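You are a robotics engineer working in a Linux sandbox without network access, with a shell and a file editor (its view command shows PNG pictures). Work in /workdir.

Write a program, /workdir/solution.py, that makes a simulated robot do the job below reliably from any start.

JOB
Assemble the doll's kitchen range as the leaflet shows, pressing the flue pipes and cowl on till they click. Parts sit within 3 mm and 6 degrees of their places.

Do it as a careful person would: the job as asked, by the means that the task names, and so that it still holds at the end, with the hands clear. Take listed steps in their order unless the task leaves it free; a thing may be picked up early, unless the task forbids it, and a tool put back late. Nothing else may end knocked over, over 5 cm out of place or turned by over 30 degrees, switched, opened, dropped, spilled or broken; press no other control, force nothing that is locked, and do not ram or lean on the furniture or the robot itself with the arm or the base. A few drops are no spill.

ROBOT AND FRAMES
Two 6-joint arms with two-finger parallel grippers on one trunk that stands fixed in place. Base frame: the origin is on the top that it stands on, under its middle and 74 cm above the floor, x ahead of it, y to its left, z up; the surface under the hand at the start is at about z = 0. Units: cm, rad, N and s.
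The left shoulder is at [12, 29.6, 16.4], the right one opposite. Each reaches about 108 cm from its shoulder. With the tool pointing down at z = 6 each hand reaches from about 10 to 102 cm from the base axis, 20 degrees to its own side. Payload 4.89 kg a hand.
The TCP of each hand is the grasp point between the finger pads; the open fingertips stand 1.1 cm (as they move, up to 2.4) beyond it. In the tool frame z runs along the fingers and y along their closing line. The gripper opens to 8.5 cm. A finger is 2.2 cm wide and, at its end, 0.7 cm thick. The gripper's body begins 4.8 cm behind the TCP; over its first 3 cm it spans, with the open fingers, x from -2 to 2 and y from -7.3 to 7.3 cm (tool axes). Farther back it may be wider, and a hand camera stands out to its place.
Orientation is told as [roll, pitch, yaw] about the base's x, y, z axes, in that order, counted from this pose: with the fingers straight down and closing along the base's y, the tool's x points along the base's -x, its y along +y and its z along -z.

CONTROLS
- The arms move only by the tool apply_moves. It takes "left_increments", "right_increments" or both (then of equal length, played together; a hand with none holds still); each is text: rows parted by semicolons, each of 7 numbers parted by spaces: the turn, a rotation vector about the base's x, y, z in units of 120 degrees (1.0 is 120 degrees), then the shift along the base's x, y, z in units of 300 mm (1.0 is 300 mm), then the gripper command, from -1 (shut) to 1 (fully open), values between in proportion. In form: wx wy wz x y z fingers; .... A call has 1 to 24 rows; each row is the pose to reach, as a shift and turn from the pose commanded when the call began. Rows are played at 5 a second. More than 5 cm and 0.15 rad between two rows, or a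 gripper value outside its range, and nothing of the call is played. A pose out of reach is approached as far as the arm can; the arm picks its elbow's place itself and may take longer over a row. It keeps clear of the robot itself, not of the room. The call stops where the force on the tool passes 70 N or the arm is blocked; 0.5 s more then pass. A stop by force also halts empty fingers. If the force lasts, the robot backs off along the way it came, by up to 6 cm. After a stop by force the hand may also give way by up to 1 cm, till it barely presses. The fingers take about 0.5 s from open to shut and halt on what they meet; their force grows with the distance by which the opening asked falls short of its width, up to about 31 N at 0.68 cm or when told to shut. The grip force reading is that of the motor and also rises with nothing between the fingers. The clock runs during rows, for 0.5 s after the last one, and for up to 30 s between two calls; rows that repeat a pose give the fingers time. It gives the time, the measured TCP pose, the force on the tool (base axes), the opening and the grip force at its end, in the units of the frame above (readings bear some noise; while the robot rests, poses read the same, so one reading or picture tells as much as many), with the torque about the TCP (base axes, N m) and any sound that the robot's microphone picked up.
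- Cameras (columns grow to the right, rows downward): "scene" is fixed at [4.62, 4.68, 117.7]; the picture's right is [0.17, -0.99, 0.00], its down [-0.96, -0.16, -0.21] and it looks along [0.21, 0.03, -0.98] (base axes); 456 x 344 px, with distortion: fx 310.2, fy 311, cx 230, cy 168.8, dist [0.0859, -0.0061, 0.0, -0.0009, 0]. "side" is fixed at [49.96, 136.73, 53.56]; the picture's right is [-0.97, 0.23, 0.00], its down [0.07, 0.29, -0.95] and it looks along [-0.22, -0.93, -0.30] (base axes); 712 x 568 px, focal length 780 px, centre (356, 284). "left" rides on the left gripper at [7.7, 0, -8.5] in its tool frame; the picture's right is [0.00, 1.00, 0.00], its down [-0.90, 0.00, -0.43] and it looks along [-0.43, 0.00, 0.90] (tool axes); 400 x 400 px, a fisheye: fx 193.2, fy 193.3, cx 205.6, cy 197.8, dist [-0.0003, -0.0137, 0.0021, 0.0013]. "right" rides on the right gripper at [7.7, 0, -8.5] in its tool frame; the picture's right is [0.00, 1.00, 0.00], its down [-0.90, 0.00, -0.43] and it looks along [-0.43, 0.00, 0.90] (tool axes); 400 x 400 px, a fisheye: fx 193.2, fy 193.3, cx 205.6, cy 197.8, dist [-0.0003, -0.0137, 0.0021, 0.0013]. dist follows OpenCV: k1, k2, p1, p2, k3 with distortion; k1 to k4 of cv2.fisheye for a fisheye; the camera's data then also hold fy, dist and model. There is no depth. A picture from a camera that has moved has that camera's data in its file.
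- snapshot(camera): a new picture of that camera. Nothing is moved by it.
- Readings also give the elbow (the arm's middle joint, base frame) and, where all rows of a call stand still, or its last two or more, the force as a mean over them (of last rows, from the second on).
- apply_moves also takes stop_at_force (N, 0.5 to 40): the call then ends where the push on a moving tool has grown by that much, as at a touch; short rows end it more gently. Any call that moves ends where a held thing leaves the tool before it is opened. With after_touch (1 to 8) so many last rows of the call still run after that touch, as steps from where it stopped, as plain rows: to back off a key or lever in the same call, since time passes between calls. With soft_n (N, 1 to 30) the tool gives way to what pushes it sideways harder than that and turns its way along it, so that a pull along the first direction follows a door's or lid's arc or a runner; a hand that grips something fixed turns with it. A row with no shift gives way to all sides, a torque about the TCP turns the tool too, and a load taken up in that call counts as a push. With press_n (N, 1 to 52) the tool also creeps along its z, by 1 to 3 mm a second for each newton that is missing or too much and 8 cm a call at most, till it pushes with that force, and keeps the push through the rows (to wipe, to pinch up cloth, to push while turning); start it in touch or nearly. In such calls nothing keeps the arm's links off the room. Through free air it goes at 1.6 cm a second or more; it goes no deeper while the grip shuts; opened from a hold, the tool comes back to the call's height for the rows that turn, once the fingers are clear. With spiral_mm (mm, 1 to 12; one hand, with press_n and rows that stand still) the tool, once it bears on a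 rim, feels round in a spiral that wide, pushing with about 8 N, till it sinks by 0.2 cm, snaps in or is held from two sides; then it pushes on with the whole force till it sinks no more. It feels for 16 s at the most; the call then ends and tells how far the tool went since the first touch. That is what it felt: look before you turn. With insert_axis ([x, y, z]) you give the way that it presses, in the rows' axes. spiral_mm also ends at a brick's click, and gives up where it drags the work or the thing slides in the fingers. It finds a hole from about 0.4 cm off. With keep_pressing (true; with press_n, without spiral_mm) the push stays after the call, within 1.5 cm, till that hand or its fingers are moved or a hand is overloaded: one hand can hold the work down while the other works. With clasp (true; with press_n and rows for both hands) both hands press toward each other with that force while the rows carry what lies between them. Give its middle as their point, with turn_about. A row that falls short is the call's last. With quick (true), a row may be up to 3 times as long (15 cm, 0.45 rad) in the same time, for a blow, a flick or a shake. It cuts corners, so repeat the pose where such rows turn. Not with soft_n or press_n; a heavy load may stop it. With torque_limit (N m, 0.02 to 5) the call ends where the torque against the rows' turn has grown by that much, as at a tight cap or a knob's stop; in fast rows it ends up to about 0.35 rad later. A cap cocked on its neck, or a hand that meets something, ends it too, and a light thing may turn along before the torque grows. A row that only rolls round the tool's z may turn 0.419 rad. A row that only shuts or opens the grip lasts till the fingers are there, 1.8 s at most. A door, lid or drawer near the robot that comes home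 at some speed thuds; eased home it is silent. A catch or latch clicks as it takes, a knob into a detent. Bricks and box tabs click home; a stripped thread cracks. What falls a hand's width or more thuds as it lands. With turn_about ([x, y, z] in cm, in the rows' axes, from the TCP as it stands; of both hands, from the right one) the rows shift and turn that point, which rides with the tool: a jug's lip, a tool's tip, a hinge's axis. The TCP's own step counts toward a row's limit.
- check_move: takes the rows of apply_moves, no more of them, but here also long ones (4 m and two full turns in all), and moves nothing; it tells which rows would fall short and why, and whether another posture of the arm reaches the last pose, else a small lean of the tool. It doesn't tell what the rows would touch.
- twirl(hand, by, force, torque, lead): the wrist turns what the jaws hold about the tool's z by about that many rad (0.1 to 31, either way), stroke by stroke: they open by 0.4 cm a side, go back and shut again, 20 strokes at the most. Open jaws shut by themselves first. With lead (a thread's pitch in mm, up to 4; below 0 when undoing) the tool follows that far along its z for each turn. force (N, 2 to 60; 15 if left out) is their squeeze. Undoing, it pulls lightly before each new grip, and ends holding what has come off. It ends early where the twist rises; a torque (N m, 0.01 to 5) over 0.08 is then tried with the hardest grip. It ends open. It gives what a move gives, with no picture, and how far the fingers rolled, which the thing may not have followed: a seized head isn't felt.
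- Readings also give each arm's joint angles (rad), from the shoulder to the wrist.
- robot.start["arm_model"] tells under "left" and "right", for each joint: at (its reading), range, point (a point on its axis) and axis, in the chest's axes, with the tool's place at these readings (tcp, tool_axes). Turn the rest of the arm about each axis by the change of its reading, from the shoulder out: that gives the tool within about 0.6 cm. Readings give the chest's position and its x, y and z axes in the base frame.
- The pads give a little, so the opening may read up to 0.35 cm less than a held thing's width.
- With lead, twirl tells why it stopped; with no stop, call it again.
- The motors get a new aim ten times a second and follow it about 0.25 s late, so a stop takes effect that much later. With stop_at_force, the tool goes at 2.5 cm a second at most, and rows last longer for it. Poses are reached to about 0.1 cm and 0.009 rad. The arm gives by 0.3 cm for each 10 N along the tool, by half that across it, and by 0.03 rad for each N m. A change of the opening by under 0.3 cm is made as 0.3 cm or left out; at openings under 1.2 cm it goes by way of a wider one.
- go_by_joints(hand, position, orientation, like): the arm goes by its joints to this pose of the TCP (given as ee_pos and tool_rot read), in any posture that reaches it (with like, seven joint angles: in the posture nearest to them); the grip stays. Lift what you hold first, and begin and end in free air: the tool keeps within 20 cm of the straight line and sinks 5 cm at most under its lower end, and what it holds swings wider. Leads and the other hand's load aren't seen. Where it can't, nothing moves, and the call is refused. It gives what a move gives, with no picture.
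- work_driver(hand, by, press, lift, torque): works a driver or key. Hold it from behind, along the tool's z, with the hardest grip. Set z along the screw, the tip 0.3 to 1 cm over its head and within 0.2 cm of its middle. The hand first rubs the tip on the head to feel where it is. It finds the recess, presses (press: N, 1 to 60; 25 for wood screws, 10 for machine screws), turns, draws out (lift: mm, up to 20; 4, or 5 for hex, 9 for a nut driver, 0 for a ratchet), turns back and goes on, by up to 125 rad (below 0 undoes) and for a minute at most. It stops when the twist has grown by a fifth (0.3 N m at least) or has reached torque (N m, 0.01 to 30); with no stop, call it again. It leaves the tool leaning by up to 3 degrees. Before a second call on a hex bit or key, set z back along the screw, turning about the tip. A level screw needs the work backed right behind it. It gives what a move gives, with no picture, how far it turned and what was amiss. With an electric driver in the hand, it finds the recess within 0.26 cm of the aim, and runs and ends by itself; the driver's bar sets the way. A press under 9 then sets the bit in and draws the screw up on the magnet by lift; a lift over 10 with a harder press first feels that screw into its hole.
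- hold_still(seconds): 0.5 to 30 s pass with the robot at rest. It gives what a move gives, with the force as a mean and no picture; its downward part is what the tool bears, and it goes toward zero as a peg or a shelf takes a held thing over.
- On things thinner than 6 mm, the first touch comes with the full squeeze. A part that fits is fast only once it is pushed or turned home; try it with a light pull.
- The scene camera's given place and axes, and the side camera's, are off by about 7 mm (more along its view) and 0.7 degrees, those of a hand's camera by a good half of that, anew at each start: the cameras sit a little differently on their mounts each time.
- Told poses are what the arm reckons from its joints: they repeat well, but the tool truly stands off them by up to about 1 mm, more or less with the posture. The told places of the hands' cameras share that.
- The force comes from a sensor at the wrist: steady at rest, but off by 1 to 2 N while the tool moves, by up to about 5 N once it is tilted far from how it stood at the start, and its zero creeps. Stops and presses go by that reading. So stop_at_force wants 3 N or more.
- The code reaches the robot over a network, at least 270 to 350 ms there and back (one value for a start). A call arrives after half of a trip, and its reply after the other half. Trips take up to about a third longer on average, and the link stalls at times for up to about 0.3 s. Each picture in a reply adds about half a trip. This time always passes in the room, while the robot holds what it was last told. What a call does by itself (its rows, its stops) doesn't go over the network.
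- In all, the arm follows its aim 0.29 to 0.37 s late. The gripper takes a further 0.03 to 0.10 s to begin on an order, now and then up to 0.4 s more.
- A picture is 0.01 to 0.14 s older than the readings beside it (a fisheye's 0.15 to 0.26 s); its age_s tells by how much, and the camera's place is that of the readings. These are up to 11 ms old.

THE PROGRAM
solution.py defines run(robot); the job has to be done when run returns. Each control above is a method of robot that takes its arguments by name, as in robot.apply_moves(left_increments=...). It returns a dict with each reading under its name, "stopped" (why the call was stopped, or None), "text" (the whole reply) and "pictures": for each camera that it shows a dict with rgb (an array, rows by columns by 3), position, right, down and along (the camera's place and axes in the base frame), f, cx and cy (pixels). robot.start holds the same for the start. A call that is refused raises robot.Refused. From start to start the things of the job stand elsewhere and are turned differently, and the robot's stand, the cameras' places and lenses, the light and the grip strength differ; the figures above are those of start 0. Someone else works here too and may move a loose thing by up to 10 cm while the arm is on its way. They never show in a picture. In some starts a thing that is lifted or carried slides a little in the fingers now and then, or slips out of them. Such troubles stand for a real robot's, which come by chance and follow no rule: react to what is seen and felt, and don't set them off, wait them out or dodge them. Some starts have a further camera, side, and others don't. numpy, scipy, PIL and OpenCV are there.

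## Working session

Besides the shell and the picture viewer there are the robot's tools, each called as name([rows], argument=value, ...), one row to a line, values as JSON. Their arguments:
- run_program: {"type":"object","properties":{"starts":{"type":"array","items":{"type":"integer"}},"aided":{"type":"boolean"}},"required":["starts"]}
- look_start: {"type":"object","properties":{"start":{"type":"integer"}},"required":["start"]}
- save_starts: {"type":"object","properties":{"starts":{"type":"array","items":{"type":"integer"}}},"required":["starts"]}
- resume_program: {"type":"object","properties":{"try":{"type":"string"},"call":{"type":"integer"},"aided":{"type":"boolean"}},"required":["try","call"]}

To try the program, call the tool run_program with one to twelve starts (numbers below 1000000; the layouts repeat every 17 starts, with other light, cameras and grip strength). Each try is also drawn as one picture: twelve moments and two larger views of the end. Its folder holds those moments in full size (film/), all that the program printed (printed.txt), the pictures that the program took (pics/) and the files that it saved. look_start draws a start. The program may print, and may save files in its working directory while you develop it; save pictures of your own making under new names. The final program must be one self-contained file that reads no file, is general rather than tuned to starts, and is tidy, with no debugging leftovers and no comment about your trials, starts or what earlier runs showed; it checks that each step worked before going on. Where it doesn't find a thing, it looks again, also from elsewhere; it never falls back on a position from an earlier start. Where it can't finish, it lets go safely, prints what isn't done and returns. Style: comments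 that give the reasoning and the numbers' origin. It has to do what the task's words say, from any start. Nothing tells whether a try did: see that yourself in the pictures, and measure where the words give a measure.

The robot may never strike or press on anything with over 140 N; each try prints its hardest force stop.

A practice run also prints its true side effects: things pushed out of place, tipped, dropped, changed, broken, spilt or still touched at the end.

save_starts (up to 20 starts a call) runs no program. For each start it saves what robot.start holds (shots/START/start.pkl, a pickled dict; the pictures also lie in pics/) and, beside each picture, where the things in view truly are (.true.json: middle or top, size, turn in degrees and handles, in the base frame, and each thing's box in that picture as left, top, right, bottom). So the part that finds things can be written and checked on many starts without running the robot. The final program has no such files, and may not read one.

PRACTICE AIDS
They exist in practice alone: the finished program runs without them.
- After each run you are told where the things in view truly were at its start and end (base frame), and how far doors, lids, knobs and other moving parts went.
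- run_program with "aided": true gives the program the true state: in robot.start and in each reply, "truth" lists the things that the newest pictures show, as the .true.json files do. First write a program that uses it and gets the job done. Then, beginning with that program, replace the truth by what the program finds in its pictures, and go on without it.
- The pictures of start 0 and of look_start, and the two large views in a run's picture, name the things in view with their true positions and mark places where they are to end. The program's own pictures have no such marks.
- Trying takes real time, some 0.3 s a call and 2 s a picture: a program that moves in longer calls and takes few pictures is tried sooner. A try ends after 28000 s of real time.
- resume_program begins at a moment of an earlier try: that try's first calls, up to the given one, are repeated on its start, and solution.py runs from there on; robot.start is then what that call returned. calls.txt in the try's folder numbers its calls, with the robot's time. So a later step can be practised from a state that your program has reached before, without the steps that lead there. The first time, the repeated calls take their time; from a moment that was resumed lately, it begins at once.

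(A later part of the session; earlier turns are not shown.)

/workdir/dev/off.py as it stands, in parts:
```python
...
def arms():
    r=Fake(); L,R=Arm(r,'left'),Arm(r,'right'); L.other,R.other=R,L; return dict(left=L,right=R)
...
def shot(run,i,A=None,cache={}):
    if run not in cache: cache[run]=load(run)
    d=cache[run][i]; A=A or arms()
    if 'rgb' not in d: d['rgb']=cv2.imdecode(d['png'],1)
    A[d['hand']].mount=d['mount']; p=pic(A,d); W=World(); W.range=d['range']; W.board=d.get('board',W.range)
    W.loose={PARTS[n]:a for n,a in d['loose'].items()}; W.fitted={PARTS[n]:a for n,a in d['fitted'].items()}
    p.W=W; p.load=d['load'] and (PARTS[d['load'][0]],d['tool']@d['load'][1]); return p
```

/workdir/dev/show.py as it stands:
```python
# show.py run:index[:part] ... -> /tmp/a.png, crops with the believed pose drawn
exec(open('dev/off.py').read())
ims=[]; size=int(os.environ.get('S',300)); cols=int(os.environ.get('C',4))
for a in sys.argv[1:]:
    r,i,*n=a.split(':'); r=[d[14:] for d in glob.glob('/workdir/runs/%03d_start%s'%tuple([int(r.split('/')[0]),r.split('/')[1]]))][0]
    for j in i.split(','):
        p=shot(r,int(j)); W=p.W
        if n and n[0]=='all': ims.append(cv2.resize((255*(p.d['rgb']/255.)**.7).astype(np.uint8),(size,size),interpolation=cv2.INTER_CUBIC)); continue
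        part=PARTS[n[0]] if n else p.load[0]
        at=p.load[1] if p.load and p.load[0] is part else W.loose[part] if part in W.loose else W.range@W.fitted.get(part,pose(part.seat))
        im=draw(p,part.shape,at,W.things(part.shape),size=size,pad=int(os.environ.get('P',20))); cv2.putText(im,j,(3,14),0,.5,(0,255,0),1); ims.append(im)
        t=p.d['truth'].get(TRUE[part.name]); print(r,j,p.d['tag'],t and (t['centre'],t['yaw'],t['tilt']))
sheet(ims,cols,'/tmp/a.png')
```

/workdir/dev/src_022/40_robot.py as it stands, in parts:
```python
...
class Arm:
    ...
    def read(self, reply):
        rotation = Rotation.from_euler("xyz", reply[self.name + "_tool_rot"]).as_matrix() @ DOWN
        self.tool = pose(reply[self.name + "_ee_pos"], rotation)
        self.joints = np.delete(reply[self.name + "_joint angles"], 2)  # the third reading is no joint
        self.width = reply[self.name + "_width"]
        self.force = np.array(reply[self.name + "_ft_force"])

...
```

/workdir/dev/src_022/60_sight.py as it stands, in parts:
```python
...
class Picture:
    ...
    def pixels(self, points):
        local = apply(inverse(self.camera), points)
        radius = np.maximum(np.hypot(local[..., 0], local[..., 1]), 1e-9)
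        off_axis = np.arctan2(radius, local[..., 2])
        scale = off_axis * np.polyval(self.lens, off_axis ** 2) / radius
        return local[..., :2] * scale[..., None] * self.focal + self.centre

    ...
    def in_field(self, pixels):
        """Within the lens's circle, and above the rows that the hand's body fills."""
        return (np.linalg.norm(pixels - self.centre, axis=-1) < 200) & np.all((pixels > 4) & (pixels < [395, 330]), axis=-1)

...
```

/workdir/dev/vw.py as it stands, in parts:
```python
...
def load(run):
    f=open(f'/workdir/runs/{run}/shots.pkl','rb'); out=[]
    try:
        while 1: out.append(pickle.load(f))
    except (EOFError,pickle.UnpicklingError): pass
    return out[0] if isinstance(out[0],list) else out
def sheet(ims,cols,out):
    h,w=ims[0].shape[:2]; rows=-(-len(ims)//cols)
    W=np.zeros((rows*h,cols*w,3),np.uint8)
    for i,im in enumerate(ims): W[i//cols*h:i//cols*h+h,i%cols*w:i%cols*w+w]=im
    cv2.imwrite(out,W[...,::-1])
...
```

```bash
cd /workdir; cat > dev/f.sh <<'EOF'
#!/bin/bash
# f.sh run/start from to
X=${X:-'TRUTH held|c[0-9]+ (range|host|down|calibrated) '}
awk -v a=${2:-0} -v b=${3:-99999} '$1>=a && $1<=b' runs/$(printf %03d ${1%/*})_start${1#*/}/log.txt | grep -Ev "$X" | sed -E 's/(probe \([^)]*\) \w+ [-0-9.]+) .*\] /\1 /; s/; the commanded pose is now the measured one//' | grep -v " STOP " | cut -c1-${W:-125}; echo
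EOF
chmod +x dev/f.sh; grep -n "oven door" runs/022_start108/log.txt | head -2; awk '/inspect oven door/{f=1} /inspect fire door/{f=0} f' runs/022_start108/log.txt | cut -c1-140 | grep -v STOP; echo; dev/f.sh 22/110 330; dev/f.sh 22/111 330;  dev/f.sh 22/114 230
```

```text
102: 890 p66 c483 inspect oven door 0.77 (0.05 0.39)
103: 890 p66 c483 move oven door left True (0 0 5.26) 0.00 0.93 0.00
 890 p66 c483 inspect oven door 0.77 (0.05 0.39)
 890 p66 c483 move oven door left True (0 0 5.26) 0.00 0.93 0.00
 896 p67 c486 hover 0.85 0.24 [-0.03 0.01 0.02|-0.1 0.3 0.6]
 908 p67 c492 down False [0.05 0.02 -0.01|-0.1 -0.1 0.2] (0.00 -0.10 0.20)
 909 p67 c493 shut 0.32 0.30 (-0.50 0.30 1.30)
 917 p67 c497 trouble stopped in row 14 (left hand): the held thing left the tool; the commanded pose is now the measured one
 925 p69 c504 range 0.80 [-0.01 0.04 0.02|0.0 -0.0 -0.1]
 925 p69 c504 check oven door 0.38 0.45 [-0.00 0.04 -0.03|-0.0 -0.0 0.9]
 942 p69 c513 press 0.06 (0.10 0.40 2.70) 0 0.00
 943 p69 c514 press 0.15 (0.50 0.40 5.00) 0 0.00
 945 p69 c515 press 0.22 (1.30 -1.10 8.70) 0 0.00
 946 p69 c516 press 0.31 (1.70 -0.60 12.60) 0 0.00
 948 p69 c517 push True 4.62 (0.00 -1.80 3.00)
 957 p71 c525 range 0.76 [-0.00 -0.02 0.02|0.0 0.0 0.0]
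 957 p71 c525 check oven door 0.35 0.42 [-0.01 0.03 -0.05|-0.1 0.2 1.4]
 961 p72 c528 inspect oven door 0.55 (0.16 1.82)
 961 p72 c528 move oven door left True (0 0 5.26) 0.00 0.88 0.00
 967 p73 c531 hover 0.53 0.00 [-0.10 0.11 -0.00|-0.0 0.0 -0.2]
 978 p73 c537 down False [-0.00 0.04 -0.01|0.3 -0.0 0.1] (0.10 0.20 0.40)
 979 p73 c538 shut 0.32 0.30 (-1.10 -0.10 0.60)
 984 p74 c543 load 0.50 [0.00 -0.11 -0.00|-1.8 -0.0 0.2]
 984 p74 c543 range 0.82 [-0.15 -0.06 0.01|0.0 0.0 -0.7]
 996 p74 c548 probe (0.00 0.00 0.00) True 0.41 [-0.06 -0.07 -0.03|-0.1 0.0 0.3] [-0.04 -0.02 0.41|-0.1 0.0 0.3] (0.00 1.10 0.60) 0.32
1020 p74 c562 press 0.05 (-0.90 0.60 3.50) 0 0.32
1021 p74 c563 press 0.06 (-2.50 0.50 7.50) 0 0.32
1023 p74 c564 press 0.10 (-5.00 0.60 12.90) 0 0.32
1024 p74 c565 push True 0.78 (-0.70 -0.20 1.50)
1033 p76 c573 range 0.77 [-0.02 0.02 0.01|0.0 0.0 -0.2]
1033 p76 c573 check oven door 0.33 0.46 [0.01 0.10 -0.26|0.6 0.1 0.8]
1051 p76 c582 push False -0.42 (0.40 -0.10 0.60)
1062 p78 c592 range 0.82 [0.01 0.00 0.01|0.0 0.0 -0.1]
1062 p78 c592 check oven door 0.36 0.44 [0.01 0.03 -0.05|0.1 0.1 1.2]

 334 p38 c185 shut 3.19 3.17 (-0.60 -1.40 3.00)
 343 p39 c190 load 0.76 [0.00 -0.00 -0.02|-0.0 6.4 -0.0]
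 354 p39 c195 set down True [-0.00 -0.01 0.18|0.0 -0.1 -0.3] (1.00 0.40 -1.10)
 368 p40 c204 inspect coal 0.59 (0.53 177.89)
 373 p41 c207 inspect coal 0.58 (0.03 1.22)
 373 p41 c207 move coal right False (0 0 0.80) 1.30 44.89 45.00
 386 p42 c212 hover 0.74 0.54 [0.01 0.05 0.00|-0.1 -0.7 -1.5]
 397 p42 c218 trouble stopped in row 11 (right hand): the arm was blocked (forearm on something outside)
 406 p43 c224 inspect coal 0.63 (0.04 1.73)
 406 p43 c224 move coal left False (0 0 0.80) 1.30 30.62 60.00
 436 p44 c235 hover 0.82 0.58 [-0.39 -0.04 0.04|0.0 0.3 1.5]
 450 p44 c242 shut 3.12 3.17 (1.70 -1.60 0.10)
 456 p44 c246 trouble stopped in row 6 (left hand): the held thing left the tool
 463 p45 c250 inspect coal 0.00 False
 474 p47 c258 search near coal False
 550 p61 c306 search all (coal)
 550 p61 c306 trouble the coal was not found
 649 p75 c354 search all (coal)
 649 p75 c354 trouble the coal was not found
 753 p89 c402 search all (coal)
 753 p89 c402 trouble the coal was not found
 794 p89 c406 end; cpu 262.71

 332 p36 c190 hover 0.58 0.50 [0.06 -0.12 -0.01|-1.4 0.5 0.3]
 345 p36 c197 shut 2.32 2.30 (-0.40 0.00 0.40)
 351 p37 c202 load 0.68 [-0.01 -0.00 0.03|-0.3 0.0 -0.1]
 364 p37 c208 probe (0.00 0.00 0.00) True 0.08 (-0.10 -0.90 0.60) 2.32
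 378 p39 c218 check loaf tin 0.52 0.59 [-0.11 0.05 0.05|0.0 -0.2 -0.9]
 383 p40 c221 inspect coal 0.77 (0.13 14.30)
 390 p41 c226 inspect coal 0.65 (0.12 6.99)
 390 p41 c226 move coal right False (0 0 0.80) 0.60 10.53 15.00
 398 p42 c229 hover 0.62 0.48 [-0.02 -0.04 0.06|-0.1 -0.9 1.4]
 412 p42 c236 shut 3.20 3.17 (0.30 -0.80 0.00)
 414 p42 c238 trouble stopped in row 8 (right hand): the held thing left the tool
 420 p43 c242 inspect coal 0.00 False
 430 p45 c250 search near coal True
 434 p46 c253 inspect coal 0.78 (0.27 12.61)
 440 p47 c258 inspect coal 0.63 (0.69 162.03)
 444 p48 c261 inspect coal 0.65 (0.04 0.17)
 444 p48 c261 move coal right False (0 0 0.80) 1.30 60.04 30.00
 453 p49 c264 hover 0.93 0.69 [0.01 0.09 -0.00|-0.5 0.1 0.0]
 467 p49 c271 shut 3.16 3.17 (-2.10 -0.30 -1.40)
 477 p50 c278 load 0.79 [0.00 -0.00 0.01|0.0 3.2 -0.0]
 487 p50 c283 set down True [0.01 0.01 0.23|0.1 0.0 -0.2] (0.80 -1.20 1.80)
 501 p51 c292 inspect coal 0.58 (0.19 2.34)
 501 p51 c292 move coal left False (0 0 0.80) 0.00 14.83 25.00
 530 p52 c302 hover 0.73 0.57 [0.09 -0.01 0.02|0.0 0.9 -6.0]
 543 p52 c309 shut 3.16 3.17 (-0.30 -0.10 0.80)
 558 p53 c316 load 0.73 [0.00 0.01 0.07|-0.1 0.0 0.0]
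 568 p53 c321 set down True [-0.03 -0.08 0.21|-0.2 0.0 0.3] (-0.40 -0.80 0.20)
 577 p54 c328 inspect coal 0.69 (1.33 55.28)
 581 p55 c331 inspect coal 0.69 (0.32 15.10)
 585 p56 c334 inspect coal 0.69 (0.06 0.39)
 585 p56 c334 move coal left True (0 0 0.80) 1.00 0.14 25.00
 590 p57 c337 hover 0.79 0.67 [0.03 0.02 0.05|-0.1 -0.7 -0.0]
 603 p57 c344 shut 3.16 3.17 (-0.20 0.40 0.30)
 609 p57 c348 SOUND (heard: thud)
 609 p57 c348 trouble stopped in row 8 (left hand): the held thing left the tool
 613 p58 c352 inspect coal 0.00 False
 620 p60 c358 search near coal True
 626 p61 c361 inspect coal 0.64 (0.60 163.94)
 630 p62 c364 inspect coal 0.65 (0.20 0.31)
 630 p62 c364 move coal left False (0 0 0.80) 0.30 0.06 0.00
 639 p63 c367 hover 0.89 0.70 [-0.05 -0.03 -0.03|-0.0 0.2 0.0]
 651 p63 c374 shut 3.20 3.17 (0.00 0.10 0.70)
 657 p64 c379 load 0.81 [0.03 0.00 -0.01|-0.0 0.3 0.0]
 668 p64 c384 set down False [0.02 -0.05 -0.11|-0.3 0.1 -0.1] (0.30 0.20 0.20)
 681 p65 c393 inspect coal 0.80 (0.71 165.75)
 687 p66 c398 inspect coal 0.70 (0.77 165.69)
 691 p67 c401 inspect coal 0.70 (0.03 0.22)
 691 p67 c401 move coal left False (0 0 0.80) 1.30 60.09 30.00
 700 p68 c404 hover 0.90 0.72 [0.08 0.10 0.01|-0.4 0.2 0.0]
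 713 p68 c411 shut 3.16 3.17 (-1.40 -0.70 -0.30)
 724 p69 c418 load 0.76 [-0.01 -0.00 -0.00|-0.0 3.3 -0.0]
 734 p69 c423 set down True [-0.04 -0.03 0.17|-0.3 0.1 0.0] (0.10 0.30 0.00)
 749 p70 c432 inspect coal 0.58 (0.66 175.20)
 754 p71 c437 inspect coal 0.57 (0.03 2.05)
 754 p71 c437 move coal right False (0 0 0.80) 1.30 45.34 45.00
 784 p72 c448 hover 0.61 0.51 [0.14 -0.03 0.00|-0.0 -0.4 -4.2]
 797 p72 c455 shut 3.16 3.17 (2.20 -1.50 0.70)
 804 p72 c460 trouble stopped in row 13 (right hand): the held thing left the tool
 809 p73 c464 inspect coal 0.00 False
 816 p75 c470 search near coal False
 884 p89 c518 search all (coal)
 884 p89 c518 trouble the coal was not found
 987 p103 c566 search all (coal)
 987 p103 c566 trouble the coal was not found
1082 p117 c614 search all (coal)
1082 p117 c614 trouble the coal was not found
1124 p117 c618 end; cpu 292.39

 235 p29 c133 load 0.76 [0.01 0.01 0.02|0.2 0.1 -0.1]
 246 p29 c138 probe (0.00 0.00 0.00) True 0.01 (0.00 -0.10 0.80) 0.28
 263 p31 c150 check grate 0.56 0.56 [0.06 0.03 -0.00|-0.0 -0.2 -0.1]
 268 p32 c153 inspect loaf tin 0.66 (0.13 8.17)
 268 p32 c153 move loaf tin right True (0 0 1.15) 0.30 4.85 20.00
 273 p33 c158 hover 0.65 0.50 [0.15 -0.04 -0.01|-0.4 -0.4 -1.5]
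 287 p33 c165 shut 2.36 2.30 (0.00 0.30 1.30)
 292 p33 c169 trouble stopped in row 8 (right hand): the held thing left the tool
 298 p34 c173 inspect loaf tin -0.02 (0.09 1.67)
 305 p36 c179 search near loaf tin False
 373 p50 c227 search all (loaf tin)
 373 p50 c227 trouble the loaf tin was not found
 477 p64 c275 search all (loaf tin)
 477 p64 c275 trouble the loaf tin was not found
 574 p78 c323 search all (loaf tin)
 574 p78 c323 trouble the loaf tin was not found
 616 p78 c327 end; cpu 230.59
```

```bash
cd /workdir; P=60 S=250 C=5 ./py dev/show.py "22/108:67,68,69,70,71,72,73,74,75,76,77,78:oven door" "22/114:34,35,36:all" > /dev/null; grep -E " range " runs/022_start105/log.txt | awk '{x=substr($6,2)+0; if (x>0.25||x<-0.25) print}'; grep -n trouble runs/022_start105/log.txt | cut -c1-120
```

```text
 836 p78 c518 range 0.82 [-1.55 -0.06 -0.00|-0.0 0.0 -0.1]
16: 209 p30 c127 trouble the loaf tin is no longer there
100: 740 p70 c452 trouble stopped in row 4 (right hand): the held thing left the tool; the commanded pose is now the mea
122: 836 p78 c518 trouble the range has been moved
```

View /tmp/a.png

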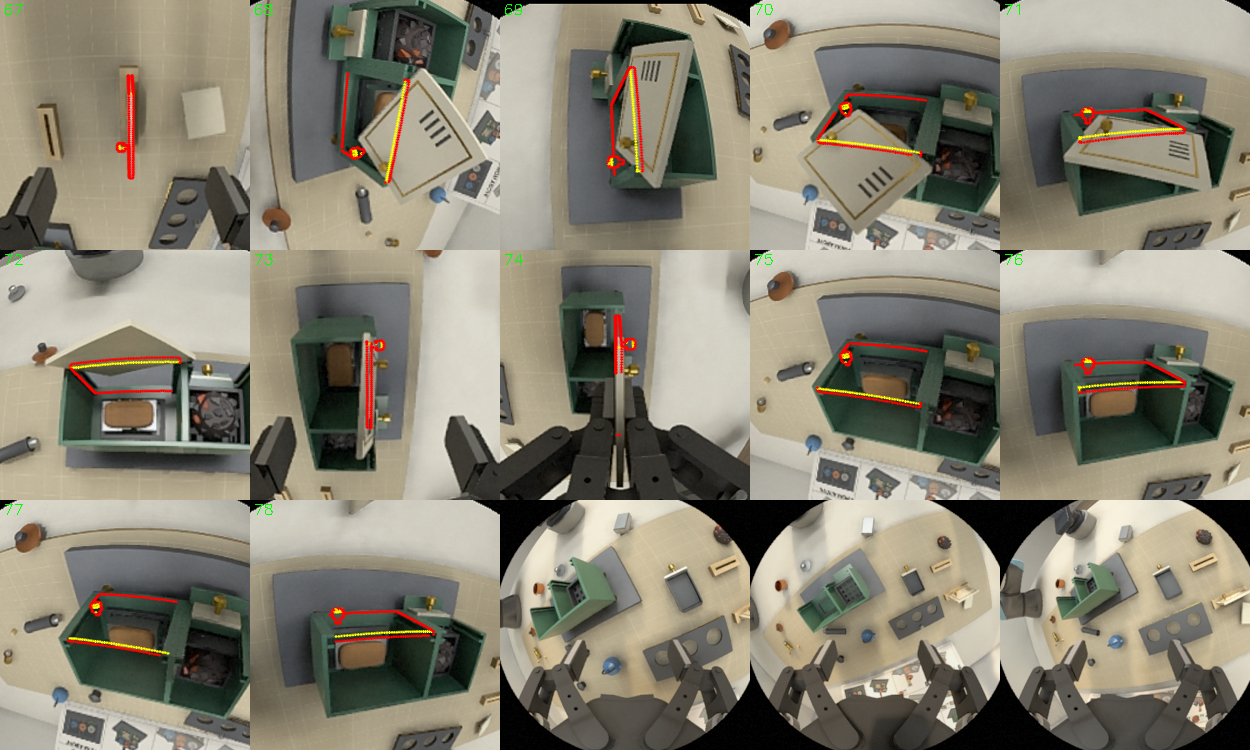

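```bash
cd /workdir; dev/f.sh 22/105 735 850; cat > /tmp/t7.py <<'EOF'
exec(open('dev/off.py').read())
ims=[]
for run,c in (('022_start114',(15.4,9.7,1.2)),('022_start110',(50.4,-2.3,2.0)),('022_start111',(50.7,10.6,1.7)),('022_start108',(9.9,5.3,2.8))):
    D=load(run); c=np.array(c); A=arms(); first={'022_start114':34,'022_start110':45,'022_start111':73,'022_start108':79}[run]
    ps=[shot(run,i,A,{run:D}) for i in range(first,min(len(D),first+30))]
    ps=sorted([p for p in ps if p.in_field(p.pixels(c))],key=lambda p:np.linalg.norm(p.eye-c))[:4]
    for p in ps:
        u=np.clip(p.pixels(c).round().astype(int),45,354); ims.append(cv2.resize((255*(p.d['rgb'][u[1]-45:u[1]+45,u[0]-45:u[0]+45]/255.)**.7).astype(np.uint8),(270,270),interpolation=cv2.INTER_CUBIC))
sheet(ims,4,'/tmp/a.png')
EOF
./py /tmp/t7.py
```

```text
 740 p70 c452 trouble stopped in row 4 (right hand): the held thing left the tool
 754 p70 c461 set down True [-0.01 0.02 1.12|-0.0 -0.2 0.4] (-0.20 -0.10 -1.70)
 764 p71 c468 inspect hob 0.80 (1.80 2.20)
 770 p72 c473 inspect hob 0.82 (0.01 0.53)
 770 p72 c473 move hob right True (0 0 0.85) 1.00 0.23 0.00
 780 p73 c478 hover 0.75 0.57 [-0.02 -0.07 -0.01|0.3 0.1 -0.1]
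 792 p73 c485 shut 5.80 5.80 (-0.30 0.30 0.70)
 799 p74 c490 load 0.79 [-0.01 0.01 0.01|0.1 0.0 -0.2]
 807 p74 c495 probe (0.00 0.00 0.00) True 0.45 (0.00 -0.10 -1.10) 5.80
 809 p75 c497 load 0.76 [-0.01 0.02 0.01|0.1 0.0 -0.2]
 816 p75 c502 probe (-0.13 0.00 0.00) True 0.46 (-0.10 -0.60 -1.10) 5.80
 818 p76 c504 load 0.79 [-0.01 0.01 0.01|0.1 0.0 -0.2]
 825 p76 c509 probe (0.13 0.00 0.00) True 0.51 (-0.50 0.10 -1.00) 5.80
 827 p77 c511 load 0.75 [-0.01 0.02 0.00|0.1 -0.0 -0.2]
 835 p77 c516 probe (0.00 -0.13 0.00) True 0.47 (-0.30 -0.40 -1.40) 5.80
 836 p78 c518 load 0.76 [-0.01 0.01 0.01|0.1 -0.0 -0.2]
 836 p78 c518 trouble the range has been moved
```

View /tmp/a.png

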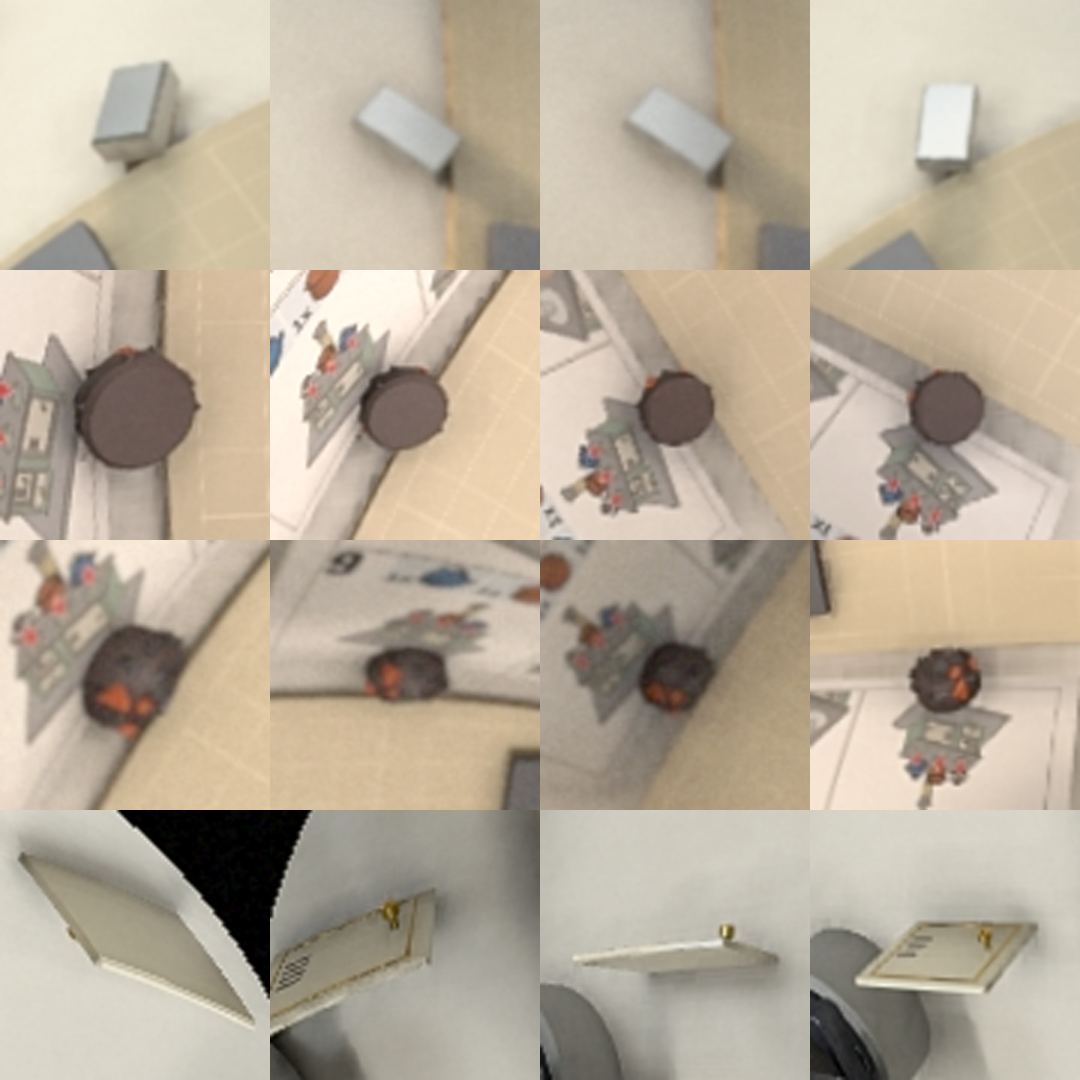

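```bash
cd /workdir; ls; wc -l src/*.py dev/*.py
```

```text
__pycache__
dev
pics
py
runs
shots
solution.py
src
start0
    92 src/10_maths.py
   172 src/20_shapes.py
   198 src/30_models.py
   262 src/40_robot.py
   192 src/50_space.py
   135 src/55_world.py
   164 src/60_sight.py
   319 src/65_find.py
   227 src/70_plan.py
   577 src/80_job.py
    38 dev/base0.py
    66 dev/dims.py
    36 dev/e4.py
    39 dev/e5.py
     5 dev/ed.py
    15 dev/firsts.py
    48 dev/kdims.py
    59 dev/kin0.py
    26 dev/lay.py
    19 dev/loads.py
    65 dev/log.py
   133 dev/meas.py
    20 dev/mock.py
   136 dev/mv0.py
    36 dev/off.py
     1 dev/p0.py
    31 dev/p1.py
    27 dev/part.py
    28 dev/prb.py
    57 dev/prt.py
    16 dev/rng.py
    10 dev/seated.py
    13 dev/show.py
    23 dev/sides.py
    11 dev/slips.py
     1 dev/sub.py
    31 dev/t_bias.py
    13 dev/t_check.py
    23 dev/t_close.py
    16 dev/t_crease.py
    15 dev/t_detour.py
    37 dev/t_diag.py
    14 dev/t_find.py
    19 dev/t_held.py
    21 dev/t_kettle.py
    23 dev/t_plan.py
    25 dev/t_rests.py
    25 dev/t_side.py
    16 dev/t_slide.py
    18 dev/t_spin.py
    53 dev/t_ways.py
    26 dev/vw.py
  3672 total
```

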